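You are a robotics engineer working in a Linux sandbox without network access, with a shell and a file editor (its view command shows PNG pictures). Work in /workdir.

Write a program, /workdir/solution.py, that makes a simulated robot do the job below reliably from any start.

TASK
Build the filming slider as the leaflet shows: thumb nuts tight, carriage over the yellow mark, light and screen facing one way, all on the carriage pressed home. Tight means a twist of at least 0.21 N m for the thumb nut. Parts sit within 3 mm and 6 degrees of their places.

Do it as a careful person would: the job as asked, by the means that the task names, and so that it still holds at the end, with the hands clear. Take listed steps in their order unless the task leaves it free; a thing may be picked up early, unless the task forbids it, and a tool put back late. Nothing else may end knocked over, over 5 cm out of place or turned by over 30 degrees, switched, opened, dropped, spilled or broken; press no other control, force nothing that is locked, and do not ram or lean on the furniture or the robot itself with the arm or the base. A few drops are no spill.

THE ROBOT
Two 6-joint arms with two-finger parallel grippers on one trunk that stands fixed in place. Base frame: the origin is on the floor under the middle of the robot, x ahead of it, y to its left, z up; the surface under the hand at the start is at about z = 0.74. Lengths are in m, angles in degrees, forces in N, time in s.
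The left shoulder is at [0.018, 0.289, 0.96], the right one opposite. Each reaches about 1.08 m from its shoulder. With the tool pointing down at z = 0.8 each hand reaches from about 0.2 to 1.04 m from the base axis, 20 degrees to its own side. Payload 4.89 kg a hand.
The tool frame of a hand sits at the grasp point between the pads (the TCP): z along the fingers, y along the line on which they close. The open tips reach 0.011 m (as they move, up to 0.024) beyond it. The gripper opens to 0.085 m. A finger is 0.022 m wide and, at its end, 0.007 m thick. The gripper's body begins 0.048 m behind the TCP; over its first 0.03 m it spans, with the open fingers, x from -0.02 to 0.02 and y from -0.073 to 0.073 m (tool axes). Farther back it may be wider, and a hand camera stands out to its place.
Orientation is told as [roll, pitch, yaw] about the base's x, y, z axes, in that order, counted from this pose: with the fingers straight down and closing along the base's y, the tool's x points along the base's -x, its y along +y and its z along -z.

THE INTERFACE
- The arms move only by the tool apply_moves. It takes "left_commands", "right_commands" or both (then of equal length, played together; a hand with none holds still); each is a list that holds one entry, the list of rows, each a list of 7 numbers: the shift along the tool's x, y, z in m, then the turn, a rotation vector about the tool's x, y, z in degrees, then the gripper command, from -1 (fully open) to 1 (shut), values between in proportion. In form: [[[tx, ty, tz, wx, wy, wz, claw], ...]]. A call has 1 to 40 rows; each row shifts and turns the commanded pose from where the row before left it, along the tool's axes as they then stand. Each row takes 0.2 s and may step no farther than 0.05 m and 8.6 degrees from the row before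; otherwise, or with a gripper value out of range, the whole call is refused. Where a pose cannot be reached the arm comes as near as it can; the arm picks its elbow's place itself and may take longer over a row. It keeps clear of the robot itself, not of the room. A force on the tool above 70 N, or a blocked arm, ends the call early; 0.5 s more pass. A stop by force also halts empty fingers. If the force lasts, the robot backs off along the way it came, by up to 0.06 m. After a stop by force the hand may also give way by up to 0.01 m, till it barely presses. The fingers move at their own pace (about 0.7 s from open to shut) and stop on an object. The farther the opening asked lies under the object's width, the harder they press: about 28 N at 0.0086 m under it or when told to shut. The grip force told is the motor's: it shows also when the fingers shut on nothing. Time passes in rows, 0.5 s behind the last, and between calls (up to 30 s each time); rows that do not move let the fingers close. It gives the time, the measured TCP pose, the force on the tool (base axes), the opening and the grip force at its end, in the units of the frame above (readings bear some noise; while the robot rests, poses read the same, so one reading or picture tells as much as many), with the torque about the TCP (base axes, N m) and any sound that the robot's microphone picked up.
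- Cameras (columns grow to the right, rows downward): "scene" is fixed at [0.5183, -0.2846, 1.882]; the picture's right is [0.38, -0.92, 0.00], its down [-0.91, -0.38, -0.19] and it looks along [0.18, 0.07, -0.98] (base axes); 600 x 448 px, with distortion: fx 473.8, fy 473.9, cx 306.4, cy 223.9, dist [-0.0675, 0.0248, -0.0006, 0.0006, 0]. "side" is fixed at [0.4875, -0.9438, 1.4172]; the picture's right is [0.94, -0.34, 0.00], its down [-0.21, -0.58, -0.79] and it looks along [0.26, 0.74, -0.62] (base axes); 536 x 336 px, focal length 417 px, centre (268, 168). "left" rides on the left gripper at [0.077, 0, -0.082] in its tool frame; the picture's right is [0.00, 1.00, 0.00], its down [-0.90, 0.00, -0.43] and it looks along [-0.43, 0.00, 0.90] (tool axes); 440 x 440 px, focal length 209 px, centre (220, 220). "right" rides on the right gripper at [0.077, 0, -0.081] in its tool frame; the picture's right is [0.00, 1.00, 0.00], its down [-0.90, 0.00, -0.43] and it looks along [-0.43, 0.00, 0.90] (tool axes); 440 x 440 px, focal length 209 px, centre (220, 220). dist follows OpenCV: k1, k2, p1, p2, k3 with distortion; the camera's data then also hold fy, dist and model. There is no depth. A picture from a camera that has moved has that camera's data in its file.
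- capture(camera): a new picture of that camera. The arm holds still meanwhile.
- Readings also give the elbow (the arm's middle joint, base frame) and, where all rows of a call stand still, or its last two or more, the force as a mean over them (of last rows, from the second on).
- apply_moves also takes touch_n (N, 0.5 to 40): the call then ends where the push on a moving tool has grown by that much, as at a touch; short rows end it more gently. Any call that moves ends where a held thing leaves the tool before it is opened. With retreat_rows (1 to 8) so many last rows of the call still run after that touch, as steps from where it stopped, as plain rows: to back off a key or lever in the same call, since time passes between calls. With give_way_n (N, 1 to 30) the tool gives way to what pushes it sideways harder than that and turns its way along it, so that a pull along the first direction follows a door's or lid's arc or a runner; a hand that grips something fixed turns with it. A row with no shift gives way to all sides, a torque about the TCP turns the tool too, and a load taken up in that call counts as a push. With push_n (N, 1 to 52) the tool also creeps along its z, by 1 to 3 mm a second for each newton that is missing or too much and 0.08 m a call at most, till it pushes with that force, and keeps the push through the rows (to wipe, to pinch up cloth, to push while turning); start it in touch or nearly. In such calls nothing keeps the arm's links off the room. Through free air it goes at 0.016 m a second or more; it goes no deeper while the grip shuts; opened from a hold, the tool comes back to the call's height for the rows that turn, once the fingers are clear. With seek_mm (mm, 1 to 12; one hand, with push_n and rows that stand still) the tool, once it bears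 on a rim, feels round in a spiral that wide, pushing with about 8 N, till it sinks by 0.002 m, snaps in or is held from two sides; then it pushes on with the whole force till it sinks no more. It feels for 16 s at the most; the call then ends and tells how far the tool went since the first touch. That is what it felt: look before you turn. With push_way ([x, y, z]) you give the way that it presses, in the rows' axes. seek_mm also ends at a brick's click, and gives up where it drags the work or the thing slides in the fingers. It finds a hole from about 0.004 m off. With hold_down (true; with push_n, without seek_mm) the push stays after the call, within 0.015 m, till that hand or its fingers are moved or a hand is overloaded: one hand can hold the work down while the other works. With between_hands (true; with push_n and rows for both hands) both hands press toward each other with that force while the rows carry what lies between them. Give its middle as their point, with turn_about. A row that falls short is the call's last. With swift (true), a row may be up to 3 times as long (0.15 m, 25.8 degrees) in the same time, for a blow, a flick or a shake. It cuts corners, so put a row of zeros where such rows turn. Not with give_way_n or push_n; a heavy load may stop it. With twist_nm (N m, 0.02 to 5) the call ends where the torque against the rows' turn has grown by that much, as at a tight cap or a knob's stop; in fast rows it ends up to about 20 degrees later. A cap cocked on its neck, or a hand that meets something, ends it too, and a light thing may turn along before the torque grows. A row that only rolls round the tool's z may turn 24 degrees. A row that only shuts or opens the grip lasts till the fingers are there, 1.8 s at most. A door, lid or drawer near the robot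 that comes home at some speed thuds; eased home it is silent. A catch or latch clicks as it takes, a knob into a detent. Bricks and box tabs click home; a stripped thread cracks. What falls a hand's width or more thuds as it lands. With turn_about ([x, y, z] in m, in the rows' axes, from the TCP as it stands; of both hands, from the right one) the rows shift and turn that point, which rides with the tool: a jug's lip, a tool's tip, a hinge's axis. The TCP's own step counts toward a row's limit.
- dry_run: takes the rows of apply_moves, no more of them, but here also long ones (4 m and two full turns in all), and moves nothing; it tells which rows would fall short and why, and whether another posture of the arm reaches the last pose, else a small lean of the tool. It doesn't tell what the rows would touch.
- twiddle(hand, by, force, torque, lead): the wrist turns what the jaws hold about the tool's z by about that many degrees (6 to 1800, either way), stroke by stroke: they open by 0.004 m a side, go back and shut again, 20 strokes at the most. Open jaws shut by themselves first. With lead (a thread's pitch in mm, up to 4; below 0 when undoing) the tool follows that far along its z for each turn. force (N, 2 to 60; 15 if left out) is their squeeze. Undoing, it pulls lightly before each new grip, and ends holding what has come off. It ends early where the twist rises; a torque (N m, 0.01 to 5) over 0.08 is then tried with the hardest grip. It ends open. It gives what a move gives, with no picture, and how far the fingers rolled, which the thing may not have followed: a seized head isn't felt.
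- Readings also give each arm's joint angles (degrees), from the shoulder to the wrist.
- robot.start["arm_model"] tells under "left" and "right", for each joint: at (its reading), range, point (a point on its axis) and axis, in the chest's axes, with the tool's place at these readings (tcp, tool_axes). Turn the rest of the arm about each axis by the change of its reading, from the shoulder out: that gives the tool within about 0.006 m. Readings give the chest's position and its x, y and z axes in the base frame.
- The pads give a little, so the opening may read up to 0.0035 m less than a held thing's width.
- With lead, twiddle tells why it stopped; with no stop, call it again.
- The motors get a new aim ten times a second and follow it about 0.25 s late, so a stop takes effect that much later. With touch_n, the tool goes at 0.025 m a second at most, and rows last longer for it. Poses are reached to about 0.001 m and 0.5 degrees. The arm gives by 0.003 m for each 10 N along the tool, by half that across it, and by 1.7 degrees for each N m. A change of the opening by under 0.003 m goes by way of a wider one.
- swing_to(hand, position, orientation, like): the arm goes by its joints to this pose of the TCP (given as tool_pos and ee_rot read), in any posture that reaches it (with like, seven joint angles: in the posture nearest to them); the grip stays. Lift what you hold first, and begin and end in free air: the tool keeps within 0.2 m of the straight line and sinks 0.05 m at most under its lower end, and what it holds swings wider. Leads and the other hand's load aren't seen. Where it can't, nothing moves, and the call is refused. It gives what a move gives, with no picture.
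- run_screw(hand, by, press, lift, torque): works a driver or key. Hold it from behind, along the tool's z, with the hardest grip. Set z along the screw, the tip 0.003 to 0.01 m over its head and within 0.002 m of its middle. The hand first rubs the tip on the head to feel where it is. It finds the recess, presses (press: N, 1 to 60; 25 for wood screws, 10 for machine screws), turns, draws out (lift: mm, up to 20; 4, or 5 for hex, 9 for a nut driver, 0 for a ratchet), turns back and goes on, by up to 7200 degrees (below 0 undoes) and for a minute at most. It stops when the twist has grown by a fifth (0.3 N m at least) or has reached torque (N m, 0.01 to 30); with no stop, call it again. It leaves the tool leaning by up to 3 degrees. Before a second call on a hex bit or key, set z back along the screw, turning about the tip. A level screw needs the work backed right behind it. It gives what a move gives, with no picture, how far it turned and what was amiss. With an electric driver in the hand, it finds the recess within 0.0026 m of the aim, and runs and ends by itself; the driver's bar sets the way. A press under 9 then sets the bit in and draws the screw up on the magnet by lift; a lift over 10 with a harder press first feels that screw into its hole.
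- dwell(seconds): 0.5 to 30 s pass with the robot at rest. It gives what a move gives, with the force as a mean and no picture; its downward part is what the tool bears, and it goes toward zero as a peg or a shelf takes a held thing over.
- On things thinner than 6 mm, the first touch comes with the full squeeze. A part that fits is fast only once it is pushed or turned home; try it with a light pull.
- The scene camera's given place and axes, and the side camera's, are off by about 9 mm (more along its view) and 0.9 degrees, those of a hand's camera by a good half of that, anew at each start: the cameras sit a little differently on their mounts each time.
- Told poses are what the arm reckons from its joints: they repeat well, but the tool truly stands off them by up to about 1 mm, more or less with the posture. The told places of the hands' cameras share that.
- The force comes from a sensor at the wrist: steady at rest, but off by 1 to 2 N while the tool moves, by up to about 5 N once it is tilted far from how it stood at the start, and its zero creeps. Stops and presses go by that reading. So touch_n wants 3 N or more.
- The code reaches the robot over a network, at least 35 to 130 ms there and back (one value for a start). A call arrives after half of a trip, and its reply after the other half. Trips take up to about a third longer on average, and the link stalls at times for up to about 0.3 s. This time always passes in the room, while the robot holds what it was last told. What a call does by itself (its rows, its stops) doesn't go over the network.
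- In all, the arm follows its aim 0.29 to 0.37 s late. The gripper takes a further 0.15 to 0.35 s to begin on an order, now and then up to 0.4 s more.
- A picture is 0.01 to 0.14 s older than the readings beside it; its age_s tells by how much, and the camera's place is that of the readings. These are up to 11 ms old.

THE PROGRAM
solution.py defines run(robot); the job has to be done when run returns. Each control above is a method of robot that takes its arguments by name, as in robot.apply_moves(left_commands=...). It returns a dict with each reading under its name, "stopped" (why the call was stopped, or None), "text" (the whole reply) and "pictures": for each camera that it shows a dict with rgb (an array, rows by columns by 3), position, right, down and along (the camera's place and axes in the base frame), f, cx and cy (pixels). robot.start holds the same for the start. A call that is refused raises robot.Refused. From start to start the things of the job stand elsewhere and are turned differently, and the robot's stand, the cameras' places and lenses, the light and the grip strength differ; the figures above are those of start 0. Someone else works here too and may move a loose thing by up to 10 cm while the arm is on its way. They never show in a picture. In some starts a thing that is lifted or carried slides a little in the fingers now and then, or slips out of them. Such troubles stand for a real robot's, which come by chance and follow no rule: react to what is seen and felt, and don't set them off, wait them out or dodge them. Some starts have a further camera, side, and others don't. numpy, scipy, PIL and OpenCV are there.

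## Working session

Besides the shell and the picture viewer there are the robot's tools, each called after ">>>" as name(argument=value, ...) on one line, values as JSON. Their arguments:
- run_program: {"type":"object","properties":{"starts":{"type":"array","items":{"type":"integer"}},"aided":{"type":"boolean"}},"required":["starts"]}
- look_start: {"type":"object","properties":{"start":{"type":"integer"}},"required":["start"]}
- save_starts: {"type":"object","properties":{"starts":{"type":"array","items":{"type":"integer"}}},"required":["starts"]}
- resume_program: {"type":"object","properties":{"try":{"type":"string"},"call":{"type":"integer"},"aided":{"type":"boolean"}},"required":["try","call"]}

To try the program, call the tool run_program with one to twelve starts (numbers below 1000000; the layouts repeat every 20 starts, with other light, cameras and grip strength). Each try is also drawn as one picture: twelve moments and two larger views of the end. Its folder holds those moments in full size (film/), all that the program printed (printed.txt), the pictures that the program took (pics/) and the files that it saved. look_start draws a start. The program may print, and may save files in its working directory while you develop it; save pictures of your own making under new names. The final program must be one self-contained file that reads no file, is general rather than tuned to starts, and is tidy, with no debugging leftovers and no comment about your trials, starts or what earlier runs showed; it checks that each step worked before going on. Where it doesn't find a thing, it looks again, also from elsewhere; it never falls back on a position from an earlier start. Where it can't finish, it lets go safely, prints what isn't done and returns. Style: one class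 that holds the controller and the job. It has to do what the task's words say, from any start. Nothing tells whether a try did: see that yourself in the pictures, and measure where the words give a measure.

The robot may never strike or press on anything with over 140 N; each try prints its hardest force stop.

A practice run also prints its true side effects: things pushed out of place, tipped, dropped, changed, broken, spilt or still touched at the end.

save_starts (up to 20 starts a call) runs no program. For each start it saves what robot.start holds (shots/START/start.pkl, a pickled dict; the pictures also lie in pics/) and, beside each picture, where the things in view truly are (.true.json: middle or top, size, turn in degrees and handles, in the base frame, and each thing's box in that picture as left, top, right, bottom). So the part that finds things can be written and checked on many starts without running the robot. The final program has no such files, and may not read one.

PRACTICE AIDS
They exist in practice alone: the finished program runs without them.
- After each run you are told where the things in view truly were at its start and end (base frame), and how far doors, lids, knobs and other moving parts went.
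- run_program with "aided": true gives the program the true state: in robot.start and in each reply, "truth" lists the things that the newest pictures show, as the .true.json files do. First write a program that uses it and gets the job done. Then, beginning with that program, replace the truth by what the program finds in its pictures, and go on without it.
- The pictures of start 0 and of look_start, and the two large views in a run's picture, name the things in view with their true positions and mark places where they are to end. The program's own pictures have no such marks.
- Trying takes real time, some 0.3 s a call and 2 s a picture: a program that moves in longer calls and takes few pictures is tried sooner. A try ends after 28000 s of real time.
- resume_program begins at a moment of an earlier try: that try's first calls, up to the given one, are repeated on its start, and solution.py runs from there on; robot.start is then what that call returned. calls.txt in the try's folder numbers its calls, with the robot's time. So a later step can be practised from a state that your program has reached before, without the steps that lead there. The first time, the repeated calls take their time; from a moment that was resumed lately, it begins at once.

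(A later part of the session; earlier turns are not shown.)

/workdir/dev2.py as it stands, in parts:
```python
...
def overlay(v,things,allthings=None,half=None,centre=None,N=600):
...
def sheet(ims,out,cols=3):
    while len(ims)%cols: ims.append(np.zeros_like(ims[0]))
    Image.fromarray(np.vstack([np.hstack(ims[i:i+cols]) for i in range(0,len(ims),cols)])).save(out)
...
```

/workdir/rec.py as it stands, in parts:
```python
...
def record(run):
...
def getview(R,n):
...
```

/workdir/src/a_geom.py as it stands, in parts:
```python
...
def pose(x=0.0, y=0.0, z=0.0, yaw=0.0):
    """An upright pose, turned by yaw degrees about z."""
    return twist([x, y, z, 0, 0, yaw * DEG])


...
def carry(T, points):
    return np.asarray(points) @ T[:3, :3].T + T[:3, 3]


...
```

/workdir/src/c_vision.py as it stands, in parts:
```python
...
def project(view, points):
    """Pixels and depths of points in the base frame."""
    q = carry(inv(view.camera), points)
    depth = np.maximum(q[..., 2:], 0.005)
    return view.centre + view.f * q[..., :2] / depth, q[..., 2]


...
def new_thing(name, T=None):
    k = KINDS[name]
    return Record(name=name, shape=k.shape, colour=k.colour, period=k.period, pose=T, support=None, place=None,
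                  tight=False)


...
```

```bash
cd /workdir; for s in 1 6 4 5; do echo "=== $s"; grep "^TEST\|^DROPPED\|^hunt\|^located\|^RELAY\|^MISHAP\|^RESULT\|^put down" runs/021_start$s/log.txt | grep -v "MISHAP dropped" | sed -E 's/-?[0-9.]+e-[0-9]+/0/g; s/(\.[0-9]{3})[0-9]+/\1/g' | cut -c1-150; done
```

```text
=== 1
TEST clamp
DROPPED clamp 0.601 7 12 (0.759 -0.182 0.871)
hunt clamp 0.272 (0.625 -0.205 0.740) (0.759 -0.182 0.871)
located 0.654 0.857 (0.626 -0.205 0.756) (-0.788 -0.001 0.615) 0.000
MISHAP the clamp cannot be set upright
MISHAP the clamp cannot be set upright
MISHAP the clamp cannot be set upright
RESULT clamp False 2
TEST phone
DROPPED phone 0.402 4 9 (0.794 -0.215 0.944)
hunt phone 0.707 (0.916 -0.365 0.744) (0.794 -0.215 0.944)
located 0.655 0.774 (0.934 -0.394 0.744) (0 -1 0) 0
RELAY phone right (33.08 30 0) (-90 -60 0) (5 180 30 -3.5) 19.88 (0.834 -0.230) (1 0 0)
put down [-0.91 0.96 0.46 | 0.07 -0.21 -0.02]
RELAY phone right (-0 22.5 0) (90 -67.5 0) (0 0 292.5 -7) 1.5 (0.679 -0.290) (0 0 1)
MISHAP the fingers met something beside the phone
RELAY phone right (-0.117 22.5 0) (90 -67.5 0) (0 0 292.5 -7) 1.5 (0.679 -0.290) (0 0 1)
MISHAP the fingers met something beside the phone
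RELAY phone right (-0.351 22.5 0) (90 -67.5 0) (0 0 292.5 -7) 1.5 (0.679 -0.290) (0 0 1)
MISHAP the fingers met something beside the phone
RESULT phone False 2
TEST carriage
DROPPED carriage 0.952 17 20 (0.746 -0.029 0.807)
hunt carriage 0.312 (0.486 -0.483 0.788) (0.746 -0.029 0.807)
located 0.100 0.319 (0.475 -0.592 0.788) (1 0 0) 0
located 0.487 0.782 (0.745 -0.029 0.768) (0.005 -0.000 1) 0.013
RELAY carriage right (93.55 -0.288 0.023) (-0 0 0) (0 0 0 3) 3.375 (0.649 -0.320) (0 0 1)
put down [-0.02 0.02 0.42 | -0.11 0.10 0.03]
RESULT carriage True 0
TEST windscreen
DROPPED windscreen 0.752 10 15 (0.752 -0.063 0.999)
hunt windscreen 0.464 (0.641 0.058 0.756) (0.752 -0.063 0.999)
located 0.511 0.674 (0.662 0.061 0.759) (-0.203 0.969 0.135) -0.000
RELAY windscreen left (1.756 29.71 1.842) (40 -52.5 0) (0 0 307.5 3) 2.912 (0.649 0.189) (0 0 1)
put down [0.69 1.03 1.80 | 0.32 -0.03 -0.32]
RESULT windscreen True 0
TEST nut
DROPPED nut 0.676 14 19 (0.758 -0.183 0.911)
hunt nut 0.326 (0.645 -0.254 0.753) (0.758 -0.183 0.911)
located 0.370 0.604 (0.653 -0.251 0.753) (0 -1 0) 0
RELAY nut right (25.31 0 -10) (90 0 0) (0 0 90 -1.5) 8.25 (0.649 -0.418) (-1 0 0)
put down [-1.30 0.07 -0.07 | -0.12 0.01 0.20]
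RELAY nut right (90 -45 0) (-40 45 0) (0 0 45 -1.5) 9.281 (0.649 -0.410) (0 0 1)
put down [0.97 -0.11 0.93 | -0.12 -0.16 -0.15]
RESULT nut True 0
=== 6
TEST microphone
DROPPED microphone 0.714 13 18 (0.615 -0.074 0.957)
hunt microphone 0.189 (0.398 0.486 0.753) (0.615 -0.074 0.957)
located 0.073 0.259 (0.250 0.430 0.753) (1 0 0) 0
located 0.447 0.835 (0.643 0.035 0.767) (0.061 -0.998 0.000) 0.013
RELAY microphone right (-37.44 -37.47 6.486) (60 52.5 0) (1 180 52.5 3) 5.743 (0.709 0.027) (0 0 1)
put down [0.24 0.16 1.11 | 0.07 -0.23 0.03]
RESULT microphone True 0
TEST windscreen
DROPPED windscreen 0.304 4 9 (0.760 0.286 1.001)
hunt windscreen 0.614 (0.787 0.360 0.740) (0.760 0.286 1.001)
located 0.678 0.908 (0.787 0.360 0.759) (0 0 1) 0
RESULT windscreen True 0
TEST phone
DROPPED phone 0.401 4 9 (0.706 -0.208 0.945)
hunt phone 0.449 (0.769 -0.302 0.744) (0.706 -0.208 0.945)
located 0.654 0.791 (0.802 -0.286 0.754) (-0.006 -0.949 -0.312) -0.001
MISHAP the phone cannot be set upright
MISHAP the phone cannot be set upright
MISHAP the phone cannot be set upright
RESULT phone False 2
TEST light
DROPPED light 0.579 8 13 (0.665 0.024 0.957)
hunt light 0.34 (0.358 -0.596 0.767) (0.665 0.024 0.957)
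located 0.028 0.213 (0.476 -0.700 0.766) (0 0 1) 0
located 0.299 0.755 (0.667 0.156 0.761) (-0.073 -0.947 0.311) 0
located 0.147 0.294 (0.626 0.009 0.784) (-0.989 -0.055 -0.130) 0.013
MISHAP the light was not found again
hunt light 0.332 (0.393 0.503 0.767) (0.665 0.024 0.957)
located 0.074 0.247 (0.565 0.608 0.767) (-0.251 -0.168 0.953) -0.003
located 0.28 0.711 (0.667 0.156 0.761) (-0.080 -0.952 0.293) 0
located 0.141 0.268 (0.614 0.037 0.767) (0.142 -0.975 -0.170) 0.008
MISHAP the light was not found again
hunt light 0.343 (0.393 0.502 0.767) (0.665 0.024 0.957)
located 0.047 0.195 (0.333 0.454 0.766) (0 0 1) 0
located 0.240 0.567 (0.666 0.156 0.761) (0.251 -0.967 0.012) 0.003
located 0.142 0.260 (0.611 0.016 0.785) (0.631 -0.279 0.723) 0.012
MISHAP the light was not found again
RESULT light False 2
TEST nut
DROPPED nut 0.714 8 13 (0.616 -0.212 0.832)
hunt nut 0.522 (0.572 -0.373 0.740) (0.616 -0.212 0.832)
located 0.597 0.785 (0.572 -0.373 0.743) (0.006 -0.029 -0.999) -0.005
RELAY nut right (0.782 28.38 -0.528) (-90 -60 0) (0 180 210 -3.5) 13.5 (0.589 -0.371) (-1 0 0)
put down [1.14 -0.51 -0.58 | -0.12 -0.02 -0.14]
RELAY nut right (90 -45 0) (-0 45 0) (0 0 45 -1.5) 9.281 (0.589 -0.362) (0 0 1)
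put down [0.50 -0.49 1.29 | -0.03 -0.20 0.23]
RESULT nut True 0
=== 4
TEST rail
DROPPED rail 0.537 3 8 (0.612 -0.015 0.804)
hunt rail 0.450 (0.576 0.013 0.739) (0.612 -0.015 0.804)
located 0.460 0.692 (0.576 0.013 0.747) (0 0 1) 0
RESULT rail True 0
TEST windscreen
DROPPED windscreen 0.225 1 6 (0.758 0.175 1.001)
hunt windscreen 0.536 (0.817 0.173 0.756) (0.758 0.175 1.001)
located 0.514 0.727 (0.797 0.174 0.756) (-1 0 0) 0
RELAY windscreen left (-1.219 0 0) (45 0 0) (0 0 90 9) 2.7 (0.781 0.163) (-1 0 0)
put down [0.69 0.06 0.19 | -0.14 -0.00 0.00]
RELAY windscreen left (45 -45 0) (-40 45 0) (0 0 45 3) 3.094 (0.795 0.176) (0 0 1)
put down [0.34 0.22 0.85 | 0.01 -0.14 0.31]
RESULT windscreen True 0
TEST nut
DROPPED nut 0.344 0 5 (0.628 -0.206 0.831)
hunt nut 0.551 (0.598 -0.279 0.740) (0.628 -0.206 0.831)
located 0.609 0.811 (0.598 -0.279 0.748) (0 0 1) 0
RESULT nut True 0
TEST microphone
DROPPED microphone 0.361 3 8 (0.704 0.156 0.957)
hunt microphone 0.575 (0.715 0.232 0.753) (0.704 0.156 0.957)
located 0.561 0.734 (0.687 0.232 0.753) (0 1 0) 0
RELAY microphone left (1.427 22.5 -10) (-80 -67.5 0) (1 180 292.5 3) 5.408 (0.705 0.236) (0 0 1)
put down [-0.60 1.00 -0.01 | -0.14 0.13 0.02]
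RESULT microphone True 0
TEST clamp
DROPPED clamp 0.164 0 5 (0.554 -0.183 0.830)
hunt clamp 0.542 (0.485 -0.205 0.755) (0.554 -0.183 0.830)
located 0.611 0.831 (0.483 -0.2 0.755) (1 0 0) 0
RELAY clamp left (16.61 22.5 0) (180 -67.5 0) (1 0 292.5 3) 3.047 (0.495 -0.207) (0 1 0)
MISHAP the left arm did not get there
put down [0.08 0.08 -0.68 | 0.09 0.27 0.01]
RELAY clamp left (16.37 22.5 0) (-180 -67.5 0) (1 0 112.5 3) 3.047 (0.495 -0.207) (0 1 0)
MISHAP the clamp slipped out of the fingers
hunt clamp 0.758 (0.495 -0.230 0.740) (0.478 -0.210 0.822)
located 0.721 0.863 (0.495 -0.230 0.746) (0 0 1) 0
RESULT clamp True 2
=== 5
TEST microphone
DROPPED microphone 0.723 13 18 (0.663 -0.129 0.957)
hunt microphone 0.566 (0.623 0.035 0.754) (0.663 -0.129 0.957)
located 0.467 0.759 (0.632 0.061 0.754) (1 0 0) 0
RELAY microphone left (70.77 -45 0) (-60 45 0) (0 0 45 -1.5) 6.457 (0.636 0.046) (0 0 1)
MISHAP the microphone slipped out of the fingers
hunt microphone 0.565 (0.633 0.026 0.754) (0.623 0.036 0.804)
located 0.460 0.752 (0.64 0.052 0.754) (0 1 0) 0
RELAY microphone left (75.38 -30 -10) (-60 60 0) (1 0 60 3) 5.408 (0.636 0.046) (0 0 1)
put down [0.54 -0.96 -0.76 | -0.36 -0.15 -0.36]
RESULT microphone True 1
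TEST phone
DROPPED phone 0.991 13 16 (0.662 -0.174 0.945)
hunt phone 0.176 (1.124 -0.658 0.745) (0.662 -0.174 0.945)
located 0.208 0.560 (1.099 -0.645 0.769) (0.074 0.789 0.609) -0.002
located 0.430 0.789 (0.66 -0.163 0.789) (-0.000 0.007 1) 0.012
RELAY phone right (88.22 0.022 -0.418) (-90 0 0) (0 180 0 9) 1.5 (0.816 -0.253) (0 0 1)
put down [0.31 -0.18 -0.38 | 0.02 -0.08 -0.12]
RESULT phone True 0
TEST saddle
DROPPED saddle 0.899 12 16 (0.668 -0.017 0.833)
hunt saddle 0.617 (0.635 0.030 0.761) (0.668 -0.017 0.833)
located 0.681 0.897 (0.634 0.029 0.751) (0 0 -1) 0
hunt microphone 0.433 (0.622 0.074 0.741) (0.637 0.046 0.741)
located 0.389 0.715 (0.621 0.074 0.768) (0 0 1) 0
RELAY saddle right (167.6 -52.5 0) (45 37.5 0) (2 180 127.5 -3.5) 9.457 (0.659 0.039) (0 1 0)
put down [-0.71 -0.90 0.56 | -0.17 0.31 0.06]
RELAY saddle left (45 -60 0) (0 30 0) (0 0 30 -3.5) 3.031 (0.696 0.227) (0 0 1)
put down [-0.08 0.19 -1.03 | -0.11 0.09 -0.05]
RESULT saddle True 0
TEST light
DROPPED light 0.833 8 13 (0.665 -0.138 0.959)
hunt light 0.341 (0.382 -0.695 0.769) (0.665 -0.138 0.959)
located 0.047 0.384 (0.333 -0.476 0.754) (0 1 0) 0
located 0.405 0.748 (0.759 -0.077 0.757) (0.241 -0.970 0.014) -0.001
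RELAY light right (-24.29 0.829 -13.98) (65.81 0 0) (1 0 90 -1.5) 4.2 (0.745 0.023) (0 -1 0)
put down [-0.03 -0.50 -0.10 | 0.05 -0.01 0.13]
RELAY light left (65.81 -45 0) (90 45 0) (1 0 45 3) 3.268 (0.756 0.046) (0 0 1)
put down [0.39 0.14 0.76 | 0.10 0.07 -0.15]
RESULT light True 0
TEST bar
RELAY bar right (-2.864 0 0) (0 0 0) (1 0 0 3) 8.925 (0.756 -0.133) (0 0 1)
put down [0.21 0.29 -0.07 | -0.00 0.02 -0.16]
DROPPED bar 0.856 7 11 (0.662 -0.173 0.945)
hunt bar 0 (0.662 -0.173 0.945) (0.662 -0.173 0.945)
located 0.710 0.942 (0.685 -0.162 0.765) (-0.000 0.006 1) 0.012
RELAY bar right (-90.53 -7.55 0.392) (90 -7.5 0) (0 0 352.5 3) 3.094 (0.756 -0.163) (0 0 1)
put down [-0.37 -0.32 -0.31 | 0.19 0.08 0.31]
RESULT bar True 0
```

```bash
cd /workdir && f(){ grep -n "look\|^located\|^TEST\|^MISHAP\|^RELAY" runs/021_start$1/log.txt | awk -v n=$2 '/TEST/{on=($2==n)} on' | awk '/look/{printf "%s ", $2; next} {printf "| %s ", $1}' | sed 's/[0-9]*://g' | cut -c1-330; echo; }; f 1 clamp; f 1 phone; f 6 phone; f 6 nut; f 1 windscreen; f 6 light; grep -B12 -m1 "MISHAP the fingers met" runs/021_start1/log.txt | cut -c1-200;  grep -B3 -m1 "did not get there" runs/021_start4/log.txt | cut -c1-250
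```

```text
| TEST #32 #34 #39 | MISHAP #46 #48 #50 #53 #55 #57 #59 #61 #63 | located | MISHAP #68 #70 #72 #75 #77 #79 | MISHAP #84 #86 #88 #91 #93 #95 | MISHAP 

| TEST #99 #101 #103 #108 | MISHAP #115 #117 #119 #122 #124 #126 #128 #130 #132 | located | RELAY #134 #136 #141 #144 | RELAY #152 #154 | MISHAP #163 #165 #167 #170 #172 #174 | RELAY #176 #178 | MISHAP #187 #189 #191 #194 #196 #198 | RELAY #200 #202 | MISHAP 

| TEST #128 #130 #132 #137 | MISHAP #144 #146 #148 #151 #153 #155 #157 #159 #161 | located | MISHAP #166 #168 #170 #173 #175 #177 | MISHAP #182 #184 #186 #189 #191 #193 | MISHAP 

| TEST #320 #322 #327 | MISHAP #334 #336 #338 #341 #343 #345 #347 #349 #351 | located | RELAY #353 #355 #360 #363 | RELAY #371 #373 #378 #381 #389 

| TEST #269 #271 #276 | MISHAP #283 #285 #287 #290 #292 #294 #297 #299 #301 | located | RELAY #303 #305 #310 #313 #321 

| TEST #198 #200 #202 #207 | MISHAP #213 #215 #217 #220 #222 #224 #226 #228 #230 | located #233 #235 #237 | located #240 #242 #244 | located | MISHAP #249 #251 #253 #256 #258 #260 #263 #265 #267 | located #269 #271 #273 | located #276 #278 #280 | located | MISHAP #285 #287 #289 #292 #294 #296 #299 #301 #303 | located #305 #307 #

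   #148 398.7 apply r 2  (0.7985 -0.2463 0.8499) F (-0.7 -1.6 0.8) T (0.04 -0.12 -0.08) w 0.0817 0.1 
   #149 400.9 apply r 7  (0.7988 -0.2465 0.9179) F (-0.5 -1 0.4) T (0.04 -0.09 -0.07) w 0.0817 0 
   #150 402.5 apply r 4  (0.7988 -0.2468 0.9583) F (-0.8 -1.3 0.5) T (0.06 -0.11 -0.1) w 0.0853 0.2 
RELAY phone right (-0 22.5 0) (90 -67.5 0) (0 0 292.5 -7) 1.5 (0.6792 -0.2905) (0 0 1)
   #151 407.9 apply r 19  (0.7876 -0.2287 0.9819) F (-0.3 1.2 0) T (-0.14 -0.03 -0.08) w 0.0853 0 
   #152 look right 
sight phone 0.5853 (0.9128 150)
   #153 410.2 apply r 6  (0.7875 -0.2298 0.9224) F (-0.3 0.7 0.8) T (-0.09 -0.01 -0.07) w 0.0194 0 
   #154 look right 
sight phone 0.5497 (0.909 150)
   #155 411.5 apply r 1  (0.7864 -0.2299 0.9171) F (-0.2 1.2 0.8) T (-0.15 0.02 -0.09) w 0.0194 0.1 
   #156 415.7 apply r 16 {'touch_n': 7} (0.7867 -0.2301 0.8451) F (-1.1 0.7 1.1) T (-0.08 -0.03 -0.06) w 0.0194 0 stopped in row 16 (right hand): the force on the tool changed by as mu
MISHAP the fingers met something beside the phone
grasped 0.0121 [0.00 -0.31 -0.03 | -0.22 -0.00 -0.00] [0.29 -0.46 0.07 | -0.21 0.18 0.10]
   #270 689.5 apply l 5  (0.476 -0.2018 0.8108) F (0.1 -0.5 -1.6) T (0.07 -0.03 -0.05) w 0.0121 39.6 
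   #271 695.5 apply l 31  (0.4761 -0.2114 0.844) F (1.1 -1.7 -1.5) T (0.15 0.08 0.13) w 0.0121 40.4 
MISHAP the left arm did not get there
```

```bash
cd /workdir && cat > crop.py <<'E'
# usage: crop.py N cols  run:call:name[:half] ...   crops round a thing; name ending in ! draws no overlay
__name__='x'
exec(open('/workdir/rec.py').read())
N,cols=int(sys.argv[1]),int(sys.argv[2]); ims=[]; Rs={}
for a in sys.argv[3:]:
    run,n,name,*h=a.split(':'); R=Rs.setdefault(run,None) or record(run); Rs[run]=R
    v,things=getview(R,int(n)); raw=name.endswith('!'); name=name.strip('!')
    if name[0] in '0123456789': mid=np.array(eval(name)); t=None
    else:
        c=[t for t in things if t.name==name]
        if not c:
            later=[r for r in R['views'] if r['n']>int(n) and sum(x[0]==name for x in r['things'])]
            c=[new_thing(*x) for x in later[0]['things'] if x[0]==name]
        t=c[-1]; mid=carry(t.pose,t.shape.middle)
    half=float(h[0]) if h else 60
    ims.append(overlay(v,[new_thing('nut',pose(z=9))] if raw or t is None else [t],things,half=half,centre=project(v,mid)[0],N=N))
sheet(ims,'/workdir/v/r.png',cols)
E
python3 crop.py 380 4 021_start1:59:.626,-.205,.756 2>/dev/null; python3 crop.py 380 4 021_start1:59:0.626,-.205,.756:55 021_start1:61:0.626,-.205,.756:55 021_start1:154:phone:200 021_start6:159:phone:90  021_start6:349:0.572,-.373,.748:25 021_start6:355:0.572,-.373,.748:60 021_start6:389:0.589,-.362,.748:25 021_start6:235:0.667,.156,.761:50 021_start1:297:0.662,.061,.759:35 021_start1:299:0.662,.061,.759:35 021_start1:301:0.662,.061,.759:35 021_start1:321:0.649,.189,.759:35
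```

```text
Traceback (most recent call last):
  File "/workdir/crop.py", line 7, in <module>
    v,things=getview(R,int(n)); raw=name.endswith('!'); name=name.strip('!')
             ~~~~~~~^^^^^^^^^^
  File "<string>", line 21, in getview
  File "c_vision", line 413, in new_thing
KeyError: 'junk'
```

View /workdir/v/r.png

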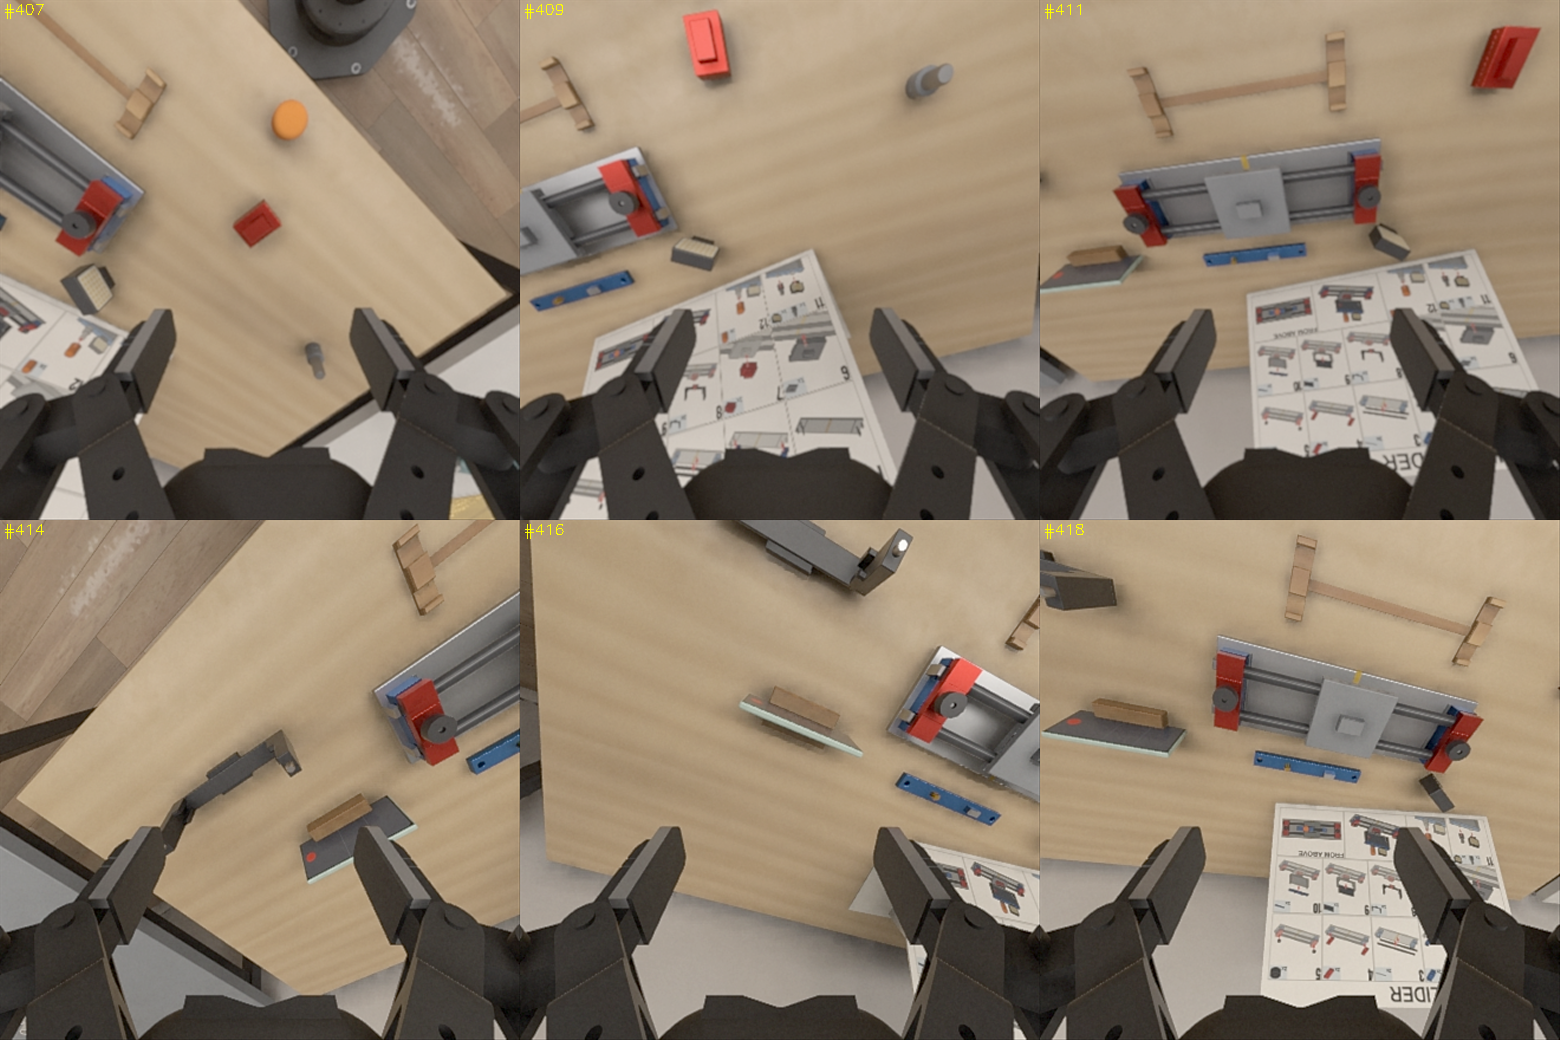

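```bash
cd /workdir && wc -l src/*.py && cat mk.sh && cat src/a_geom.py && cat src/b_kinds.py
```

```text
   215 src/a_geom.py
   149 src/b_kinds.py
   463 src/c_vision.py
   333 src/d_class.py
   675 src/e_job.py
   180 src/z_dev.py
     8 src/z_dev1.py
    28 src/z_exp.py
  2051 total
cd /workdir
cat src/a_geom.py src/b_kinds.py src/c_vision.py src/d_class.py src/e_job.py > solution.py
python3 - "$@" >> solution.py <<'PY'
import sys,glob,pickle,base64
if len(sys.argv)>2:
    R=pickle.load(open(sorted(glob.glob('/workdir/runs/%s*'%sys.argv[1]))[0]+'/record.pkl','rb'))
    print('RESUME = %r'%base64.b64encode(R['states'][int(sys.argv[2])]))
else: print('RESUME = None')
import os
print('STOP = %s'%os.environ.get('STOP','None'))
print('BIAS = %s'%os.environ.get('BIAS','None'))
print('DROP = %s'%os.environ.get('DROP','None'))
print('TEST = %s'%os.environ.get('TEST','None'))
PY
cat src/z_dev.py >> solution.py
python3 -c "import ast;ast.parse(open('/workdir/solution.py').read())"
"""Builds the filming slider with two arms.

Every part is described by a few boxes and cylinders.  These shapes are fitted to the edges in the
hand cameras' pictures: to calibrate the cameras, to find the parts on the table, to see how a part
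sits in the fingers and to see where it has to go.  Parts are set down by touch, pressed or screwed
home, and looked at again before the next step.  Lengths are in metres unless a shape gives them in
millimetres; poses are 4 x 4 matrices in the base frame.
"""
from functools import lru_cache, partial
from itertools import islice, product
from operator import itemgetter
from types import SimpleNamespace as Record

import cv2
import numpy as np
from numpy.linalg import inv, norm
from scipy.spatial.transform import Rotation

MM = 0.001
DEG = np.pi / 180
HANDS = ("left", "right")


# ------------------------------------------------------------------------------------ poses

def pose(x=0.0, y=0.0, z=0.0, yaw=0.0):
    """An upright pose, turned by yaw degrees about z."""
    return twist([x, y, z, 0, 0, yaw * DEG])


def twist(step):
    """The pose of a shift and a rotation vector."""
    T = np.eye(4)
    T[:3, :3] = cv2.Rodrigues(np.array(step[3:], float))[0]
    T[:3, 3] = step[:3]
    return T


def untwist(T):
    return np.r_[T[:3, 3], Rotation.from_matrix(T[:3, :3]).as_rotvec()]


def carry(T, points):
    return np.asarray(points) @ T[:3, :3].T + T[:3, 3]


def shifted(T, x=0.0, y=0.0, z=0.0):
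    """T moved along the base axes."""
    T = T.copy()
    T[:3, 3] += (x, y, z)
    return T


def yaw_of(T):
    return np.arctan2(T[1, 0], T[0, 0]) / DEG


def tilt_of(T):
    return np.arccos(np.clip(T[2, 2], -1, 1)) / DEG


def hand_pose(position, yaw=0.0, lean=0.0, cant=0.0):
    """A tool pose with the fingers down, leaning by degrees away from the camera's side and canted to one finger's."""
    return pose(*position, yaw) @ twist([0, 0, 0, cant * DEG, 0, 0]) @ twist([0, 0, 0, 0, (180 - lean) * DEG, 0])


def hand_angles(T):
    """The yaw, the lean and the cant of a tool pose."""
    return np.array([np.arctan2(-T[0, 1], T[1, 1]), np.arctan2(-T[2, 0], -T[2, 2]), np.arcsin(T[2, 1])]) / DEG


def wrap(angle, period=360.0):
    return (angle + period / 2) % period - period / 2


# ----------------------------------------------------------------------------------- shapes

def box(length, width, low, high, x=0.0, y=0.0):
    """A box, given in millimetres, as its lowest and highest corner."""
    return MM * np.array([[x - length / 2, y - width / 2, low], [x + length / 2, y + width / 2, high]])


def rod(diameter, low, high, x=0.0, y=0.0, axis=2):
    """A cylinder along an axis, given in millimetres; x and y place it on the two following axes."""
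    order = [(axis + 1) % 3, (axis + 2) % 3, axis]
    return Record(r=diameter * MM / 2, low=low * MM, high=high * MM, at=MM * np.array([x, y]), order=order)


def rim(cylinder, height, count):
    """Points round a cylinder and the tangents there."""
    angle = (np.arange(count) + 0.5) * 2 * np.pi / count
    ring = np.c_[np.cos(angle), np.sin(angle)]
    points, tangents = np.zeros((2, count, 3))
    points[:, cylinder.order] = np.c_[cylinder.at + cylinder.r * ring, np.full(count, height)]
    tangents[:, cylinder.order[:2]] = np.c_[-ring[:, 1], ring[:, 0]]
    return points, tangents


def stroke(start, end):
    """Points along a straight edge and the tangents there."""
    length = norm(end - start)
    count = int(np.clip(length / 0.00153, 2, 12 + length / 0.0053))
    points = start + np.outer((np.arange(count) + 0.5) / count, end - start)
    return points, np.tile((end - start) / length, (count, 1))


def inside(shape, points, margin=0.0):
    """Which points lie in the shape, grown by the margin."""
    found = np.zeros(len(points), bool)
    for low, high in shape.boxes:
        found |= ((points > low - margin) & (points < high + margin)).all(1)
    for c in shape.rods:
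        q = points[:, c.order]
        found |= ((norm(q[:, :2] - c.at, axis=1) < c.r + margin)
                  & (q[:, 2] > c.low - margin) & (q[:, 2] < c.high + margin))
    return found


def make_shape(boxes=(), rods=(), holes=(), lines=()):
    """A union of boxes and cylinders with its edges; holes and lines are drawn on its surface."""
    shape = Record(boxes=list(boxes), rods=list(rods), hulls=[])
    edges = []
    probe = 0.00021
    for corners in boxes:
        shape.hulls.append(np.array([[x, y, z] for x in corners[:, 0] for y in corners[:, 1] for z in corners[:, 2]]))
        for axis in range(3):
            u, v = np.eye(3)[[(axis + 1) % 3, (axis + 2) % 3]]
            for i in (0, 1):
                for j in (0, 1):
                    start, end = (corners[i] * u + corners[j] * v + corners[k] * np.eye(3)[axis] for k in (0, 1))
                    points, tangents = stroke(start, end)
                    solid = sum(inside(shape, points + probe * (a * u + b * v)).astype(int)
                                for a in (-1, 1) for b in (-1, 1))
                    edges.append((points[solid % 2 == 1], tangents[solid % 2 == 1]))
    for c in rods:
        shape.hulls.append(np.vstack([rim(c, height, 16)[0] for height in (c.low, c.high)]))
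        edges += [rim(c, height, int(12 + c.r / 0.00053)) for height in (c.low, c.high)]
    edges += [rim(c, c.high, 20) for c in holes]
    edges += [stroke(MM * np.array(start, float), MM * np.array(end, float)) for start, end in lines]
    shape.points, shape.tangents = (np.vstack(column) for column in zip(*edges))
    shape.corners = corners = np.vstack(shape.hulls or [shape.points])
    shape.low, shape.high = corners.min(0), corners.max(0)
    shape.bounds = np.array([hull.min(0) for hull in shape.hulls]), np.array([hull.max(0) for hull in shape.hulls])
    shape.middle = (shape.low + shape.high) / 2
    shape.radius = norm(shape.high - shape.middle)
    flanks = [stroke(*ends)[0] for c in rods for ends in zip(rim(c, c.low, 8)[0], rim(c, c.high, 8)[0])]
    shape.probes = np.vstack([shape.points[::3], corners] + [points[::2] for points in flanks])
    return shape


def heights(shape, T):
    """The heights of a shape's corners."""
    return carry(T, shape.corners)[:, 2]


def turned(shape, T, turn):
    """T after a turn about the shape's middle, given as a rotation vector in degrees along the shape's axes."""
    return T @ twist(np.r_[shape.middle, DEG * np.asarray(turn)]) @ pose(*-shape.middle)


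def levelled(shape, T, level):
    """The pose nearest to T in which the shape lies square on a level surface."""
    up = T[2, :3]
    face = np.sign(up) * (np.arange(3) == np.abs(up).argmax())
    axis = np.cross(face, up)
    T = turned(shape, T, axis / max(norm(axis), 1e-9) * np.arctan2(norm(axis), face @ up) / DEG)
    return shifted(T, z=level - heights(shape, T).min())


def hides(shape, points, eye, margin=-0.00015):
    """Which points the shape, grown by the margin, hides from the eye."""
    ray = eye - points
    ray[np.abs(ray) < 1e-9] = 1e-9
    hidden = np.zeros(len(points), bool)
    for low, high in shape.boxes:
        a, b = (low - margin - points) / ray, (high + margin - points) / ray
        hidden |= np.maximum(np.minimum(a, b).max(1), 0) < np.minimum(np.maximum(a, b).min(1), 1)
    for c in shape.rods:
        q, d = points[:, c.order], ray[:, c.order]
        offset = q[:, :2] - c.at
        square = (d[:, :2] ** 2).sum(1)
        nearest = -(offset * d[:, :2]).sum(1) / square
        half = np.sqrt(np.maximum(nearest ** 2 - ((offset ** 2).sum(1) - (c.r + margin) ** 2) / square, 0))
        a, b = (c.low - margin - q[:, 2]) / d[:, 2], (c.high + margin - q[:, 2]) / d[:, 2]
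        enter = np.maximum(np.maximum(nearest - half, np.minimum(a, b)), 0)
        hidden |= enter < np.minimum(np.minimum(nearest + half, np.maximum(a, b)), 1)
    return hidden


def edges_from(shape, eye):
    """The shape's edges, with the flanks of its cylinders as the eye sees them."""
    edges = [(shape.points, shape.tangents)]
    for c in shape.rods:
        offset = eye[c.order[:2]] - c.at
        if norm(offset) > 1.2 * c.r:
            for side in (-1, 1):
                angle = np.arctan2(offset[1], offset[0]) + side * np.arccos(c.r / norm(offset))
                ends = np.zeros((2, 3))
                ends[:, c.order[:2]] = c.at + c.r * np.array([np.cos(angle), np.sin(angle)])
                ends[:, c.order[2]] = c.low, c.high
                edges.append(stroke(*ends))
    return (np.vstack(column) for column in zip(*edges))


def touching(shape, T, other, other_T, margin):
    """Whether two shapes come within the margin of each other."""
    for a, b, relative in ((shape, other, inv(other_T) @ T), (other, shape, inv(T) @ other_T)):
        middle = carry(relative, a.middle)
        if norm(middle - np.clip(middle, b.low, b.high)) > a.radius + 2 * margin:
            return False
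        points = carry(relative, a.probes)
        points = points[((points > b.low - margin) & (points < b.high + margin)).all(1)]
        if len(points) and inside(b, points, margin).any():
            return True
    return False


# ------------------------------------------------------------------------------------ the kit

def kind(colour, period, grips=(), spare=(), **geometry):
    """A kind of thing.  Its origin is the middle of its underside and x runs along the slider.

    period is the turn after which it looks the same (0 if it is round).  The grips serve to fit it,
    the spare ones to move it on the table and to turn it over.
    """
    return Record(colour=colour, period=period, grips=grips, spare=spare, shape=make_shape(**geometry))


def pinch(yaw, width, tip, aside=0, lean=0):
    """A grip from above: the tool's yaw and lean against the thing; in millimetres the width there,
    the height of the fingertips and their offset toward the camera."""
    return Record(yaw=yaw, width=width * MM, tip=tip * MM, aside=aside * MM, lean=lean)


def across(axis, width, z, x=0, y=0):
    """A grip from any side that closes along one of the thing's axes on a point; in millimetres."""
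    turn = {"x": (0, 0, 90), "y": (0, 0, 0), "z": (90, 0, 0)}[axis]
    return Record(frame=twist(np.r_[MM * np.array([x, y, z]), DEG * np.array(turn)]), width=width * MM)


SIDES = (-1, 1)
KINDS = {
    "bed": kind("plain", 180,
                boxes=[box(356, 109.4, 3.5, 12.2)] + [box(2.6, 90, 12.2, 14.8, x=137.3 * s) for s in SIDES]
                + [box(6, 12, 12.2, 34, x=174.3 * s, y=28 * t) for s in SIDES for t in SIDES],
                rods=[rod(5.3, 12.2, 60.3, x=155 * s) for s in SIDES],
                lines=[((4 * s, -54, 12.3), (4 * s, 54, 12.3)) for s in SIDES]),
    "saddle": kind("blue", 180, [pinch(90, 30, 6)],
                   [across("x", 30, 9), across("z", 20, 10), across("x", 30, 6, y=33)],
                   boxes=[box(30, 90.4, 0, 12), box(30, 40, 12, 19.8)]
                   + [box(30, 8.4, 12, 19.4, y=41 * s) for s in SIDES],
                   holes=[rod(7.4, 0, 19.8)]),
    "rail": kind("plain", 180, [pinch(0, 15, 2.5)], [across("y", 15, 7.5), across("y", 15, 7.5, x=60)],
                 rods=[rod(14.4, -169, 169, y=7.5, axis=0)]),
    "clamp": kind("red", 180, [pinch(90, 30, 2.5)],
                  [across("x", 30, 6), across("z", 12, 6), across("x", 30, 7, y=33)],
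                  boxes=[box(30, 90, 4, 12.2), box(30, 39, 0, 4)] + [box(30, 8.2, 0, 4, y=40.9 * s) for s in SIDES],
                  holes=[rod(7.4, 0, 12.2)]),
    "nut": kind("plain", 0, [pinch(0, 27.5, 5)], [across("y", 27.5, 8.3)],
                rods=[rod(27.5, 0, 16.6)], holes=[rod(6.3, 0, 16.6)]),
    "carriage": kind("plain", 180, [pinch(0, 20, 18.7), pinch(90, 32, 18.7)],
                     [across("y", 20, 23), across("x", 32, 23), across("y", 40, 3), across("z", 29, 14.4)],
                     boxes=[box(95.4, 91.4, 8.6, 17.5), box(31.8, 20, 17.5, 28.8), box(95.4, 40, 0, 8.6)]
                     + [box(95.4, 9, 0, 8.6, y=41.2 * s) for s in SIDES]),
    "riser": kind("red", 180, [pinch(0, 36, 6), pinch(90, 50, 6)],
                  [across("y", 36, 12), across("x", 50, 10), across("z", 35, 17.5)],
                  boxes=[box(49.7, 36, 0, 23.5), box(31.8, 19.8, 23.5, 35)]),
    "cradle": kind("plain", 180, [pinch(0, 36, 3, 9, -8)],
                   [across("y", 36, 7), across("x", 13, 64, x=81.25), across("y", 24, 60, x=81.25)],
                   boxes=[box(49.6, 35.6, 0, 13), box(175.5, 23.6, 13, 19)]
                   + [box(13, 23.6, 19, 92, x=81.25 * s) for s in SIDES]
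                   + [box(8.25, 7.3, 19, 46.5, x=70.625 * s, y=8.15 * t) for s in SIDES for t in SIDES],
                   rods=[rod(7.6, 92, 101.5, x=81 * s) for s in SIDES]),
    "phone": kind("plain", 360, [pinch(0, 8, 48)],
                  [across("y", 8, 35.2), across("z", 70.4, 35.2)] + [across("y", 8, z) for z in (12, 58)]
                  + [across("z", 70.4, 35.2, x=x) for x in (-30, 30, -58, 58)],
                  boxes=[box(146, 7.8, 0, 70.4)]),
    "bar": kind("blue", 360, [pinch(0, 24, 2)],
                [across("y", 24, 5.5), across("x", 18, 16.5, x=-35), across("z", 11, 5.5)]
                + [across("y", 24, 5.5, x=70 * s) for s in SIDES],
                boxes=[box(179.8, 23.9, 0, 11), box(18, 10.3, 11, 22.2, x=-35)], rods=[rod(8.6, 11, 23, x=35)],
                holes=[rod(9, 0, 11, x=81 * s) for s in SIDES]),
    "light": kind("plain", 360, [pinch(0, 22, 28), pinch(90, 56, 28)],
                  [across("y", 22, 33), across("x", 56, 30), across("y", 26, 7)],
                  boxes=[box(31.5, 26, 0, 13), box(55.4, 21.4, 13, 52)]),
    "microphone": kind("plain", 0, [pinch(0, 18, 31)], [across("y", 28, 14), across("y", 18, 42)],
                       rods=[rod(27.8, 0, 25.2), rod(17.9, 25.2, 55)]),
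    "windscreen": kind("orange", 0, [pinch(0, 34, 14)], [across("y", 34, 20)],
                       rods=[rod(33.8, 0, 39)], holes=[rod(18, 0, 0)]),
    "rack": kind(None, 180, boxes=[box(200, 14, 0, 4)] + [box(20, 68, 0, 12, x=107 * s) for s in SIDES]),
    "stand": kind(None, 180, boxes=[box(85, 21, 0, 19.2, y=14.6 * s) for s in SIDES]),
    "tower": kind(None, 180, boxes=[box(180, 28, 50, 170 + 25 * k) for k in range(3)]),
    "leaflet": kind("paper", 360, boxes=[box(426, 307, -4, 0, y=153.5)]),
    "prop": kind(None, 360, boxes=[box(426, 180 - 25 * k, 0, 44 * k, y=90 + 12.5 * k) for k in range(1, 7)]),
}
LEAFLET_SLOPE = twist([0, 0, 0, 60 * DEG, 0, 0])
PALE_SIDE = {"phone": 1, "light": -1}
HOLDERS = {"rail": "rack", "phone": "stand"}
HOLDER_HEIGHT = 0.004
FACES = np.array([(0, 0, 0), (0, 90, 0), (0, -90, 0), (90, 0, 0), (-90, 0, 0), (180, 0, 0)])


def fingertip(opening):
    """How far the fingertips reach beyond the TCP at an opening."""
    return 0.024 - 0.06 + np.sqrt(0.06 ** 2 - (opening / 2 - 0.005) ** 2)


@lru_cache(maxsize=None)
def gripper_shape(opening_mm):
    """The fingers and the palm in the tool's frame."""
    half, tip = opening_mm / 2, fingertip(opening_mm * MM) / MM
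    boxes = [box(44, 76, -92, -64), box(36, 40, -64, -51)]
    for near, far, width, low, high in ((half, half + 7.5, 22, tip - 38, tip),
                                        (half + 7.5, half + 14, 15, tip - 38, tip - 6),
                                        (half, half + 18, 28, tip - 50, tip - 36),
                                        (half + 18, half + 30, 28, tip - 56, tip - 41),
                                        (0.7 * half + 2, 0.65 * half + 46, 39, -60, tip - 50),
                                        (0.3 * half + 4, 0.27 * half + 62, 39, -92, -60)):
        boxes += [box(width, far - near, low, high, y=s * (near + far) / 2) for s in SIDES]
    return make_shape(boxes)


HAND_BODY = make_shape([box(32, 26, -113, -81, x=82), box(26, 32, -118, -81, x=-41), box(36, 12, -122, -102, x=50)],
                       [rod(76, -200, -92)])
FINGER_LINES = (((11, 49.2, 7), (11, 49.2, -22)), ((11, 44.1, 7), (11, 44.1, -22)), ((11, 44, 7.6), (11, 48.5, 7.6)),
                ((7, 42.3, 10), (-7, 42.3, 10)), ((-11, 42.6, 6), (-11, 42.6, -20)),
                ((11, 44.6, -26.5), (11, 48.8, -26.5)))
FINGER_EDGES = make_shape(lines=[np.array(line) * (1, s, 1) for line in FINGER_LINES for s in SIDES])
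CAMERA_AT = np.array([0.0769, 0, -0.0815])
SIGHT = np.array([-0.37, 0, 0.93])


def with_turns(name, T, width, key, cost):
    """A grasp, and those that differ from it only by a turn after which the thing looks the same."""
    return [Record(pose=pose(yaw=turn) @ T @ pose(z=-fingertip(width)), width=width, key=key, cost=cost)
            for turn in range(0, 360, KINDS[name].period or 20)]


@lru_cache(maxsize=None)
def fitting_grasps(name):
    """Ways to hold a part so that it can be put on: the tool's pose in its frame, the width there and a cost."""
    grasps = []
    for (rank, grip), flip, lean in product(enumerate(KINDS[name].grips), (0, 180) if KINDS[name].period == 360 else (0,),
                                            (0,) if name == "nut" else (0, -12, 12, -22, 22, -32, 32)):
        height = grip.tip + 0.011 * abs(np.sin((grip.lean + lean) * DEG))
        tips = pose(yaw=grip.yaw + flip) @ hand_pose([-grip.aside, 0, height], 0, grip.lean + lean)
        grasps += with_turns(name, tips, grip.width, (rank, flip, lean), 1.5 * rank)
    return grasps


@lru_cache(maxsize=None)
def spare_grasps(name):
    """Ways to hold a part from all sides; the more of the pads lies on it, the less they cost."""
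    shape, grasps = KINDS[name].shape, []
    pad = MM * np.mgrid[-10:11:2, 0:1, -17:0:2].reshape(3, -1).T
    for (rank, grip), flip, lean, depth in product(enumerate(KINDS[name].spare), (0, 180), np.arange(0, 360, 7.5),
                                                   (-7, -3.5, -1.5, 3, 9)):
        tips = grip.frame @ hand_pose([0, 0, 0], flip, lean) @ pose(z=depth * MM)
        cover = min(inside(shape, carry(tips, pad + (0, s * (grip.width / 2 - MM), 0))).mean() for s in SIDES)
        T, width = tips @ pose(z=-fingertip(grip.width)), round(grip.width / MM)
        bodies = ((gripper_shape(width + 4), 0.0008), (gripper_shape(width + 12), 0.0008), (HAND_BODY, 0.012))
        if cover > 0.08 and not any(touching(body, T, shape, np.eye(4), margin) for body, margin in bodies):
            grasps += with_turns(name, tips, grip.width, (rank, flip, lean, depth), 1.5 * rank + 1.5 / cover)
    return grasps
```

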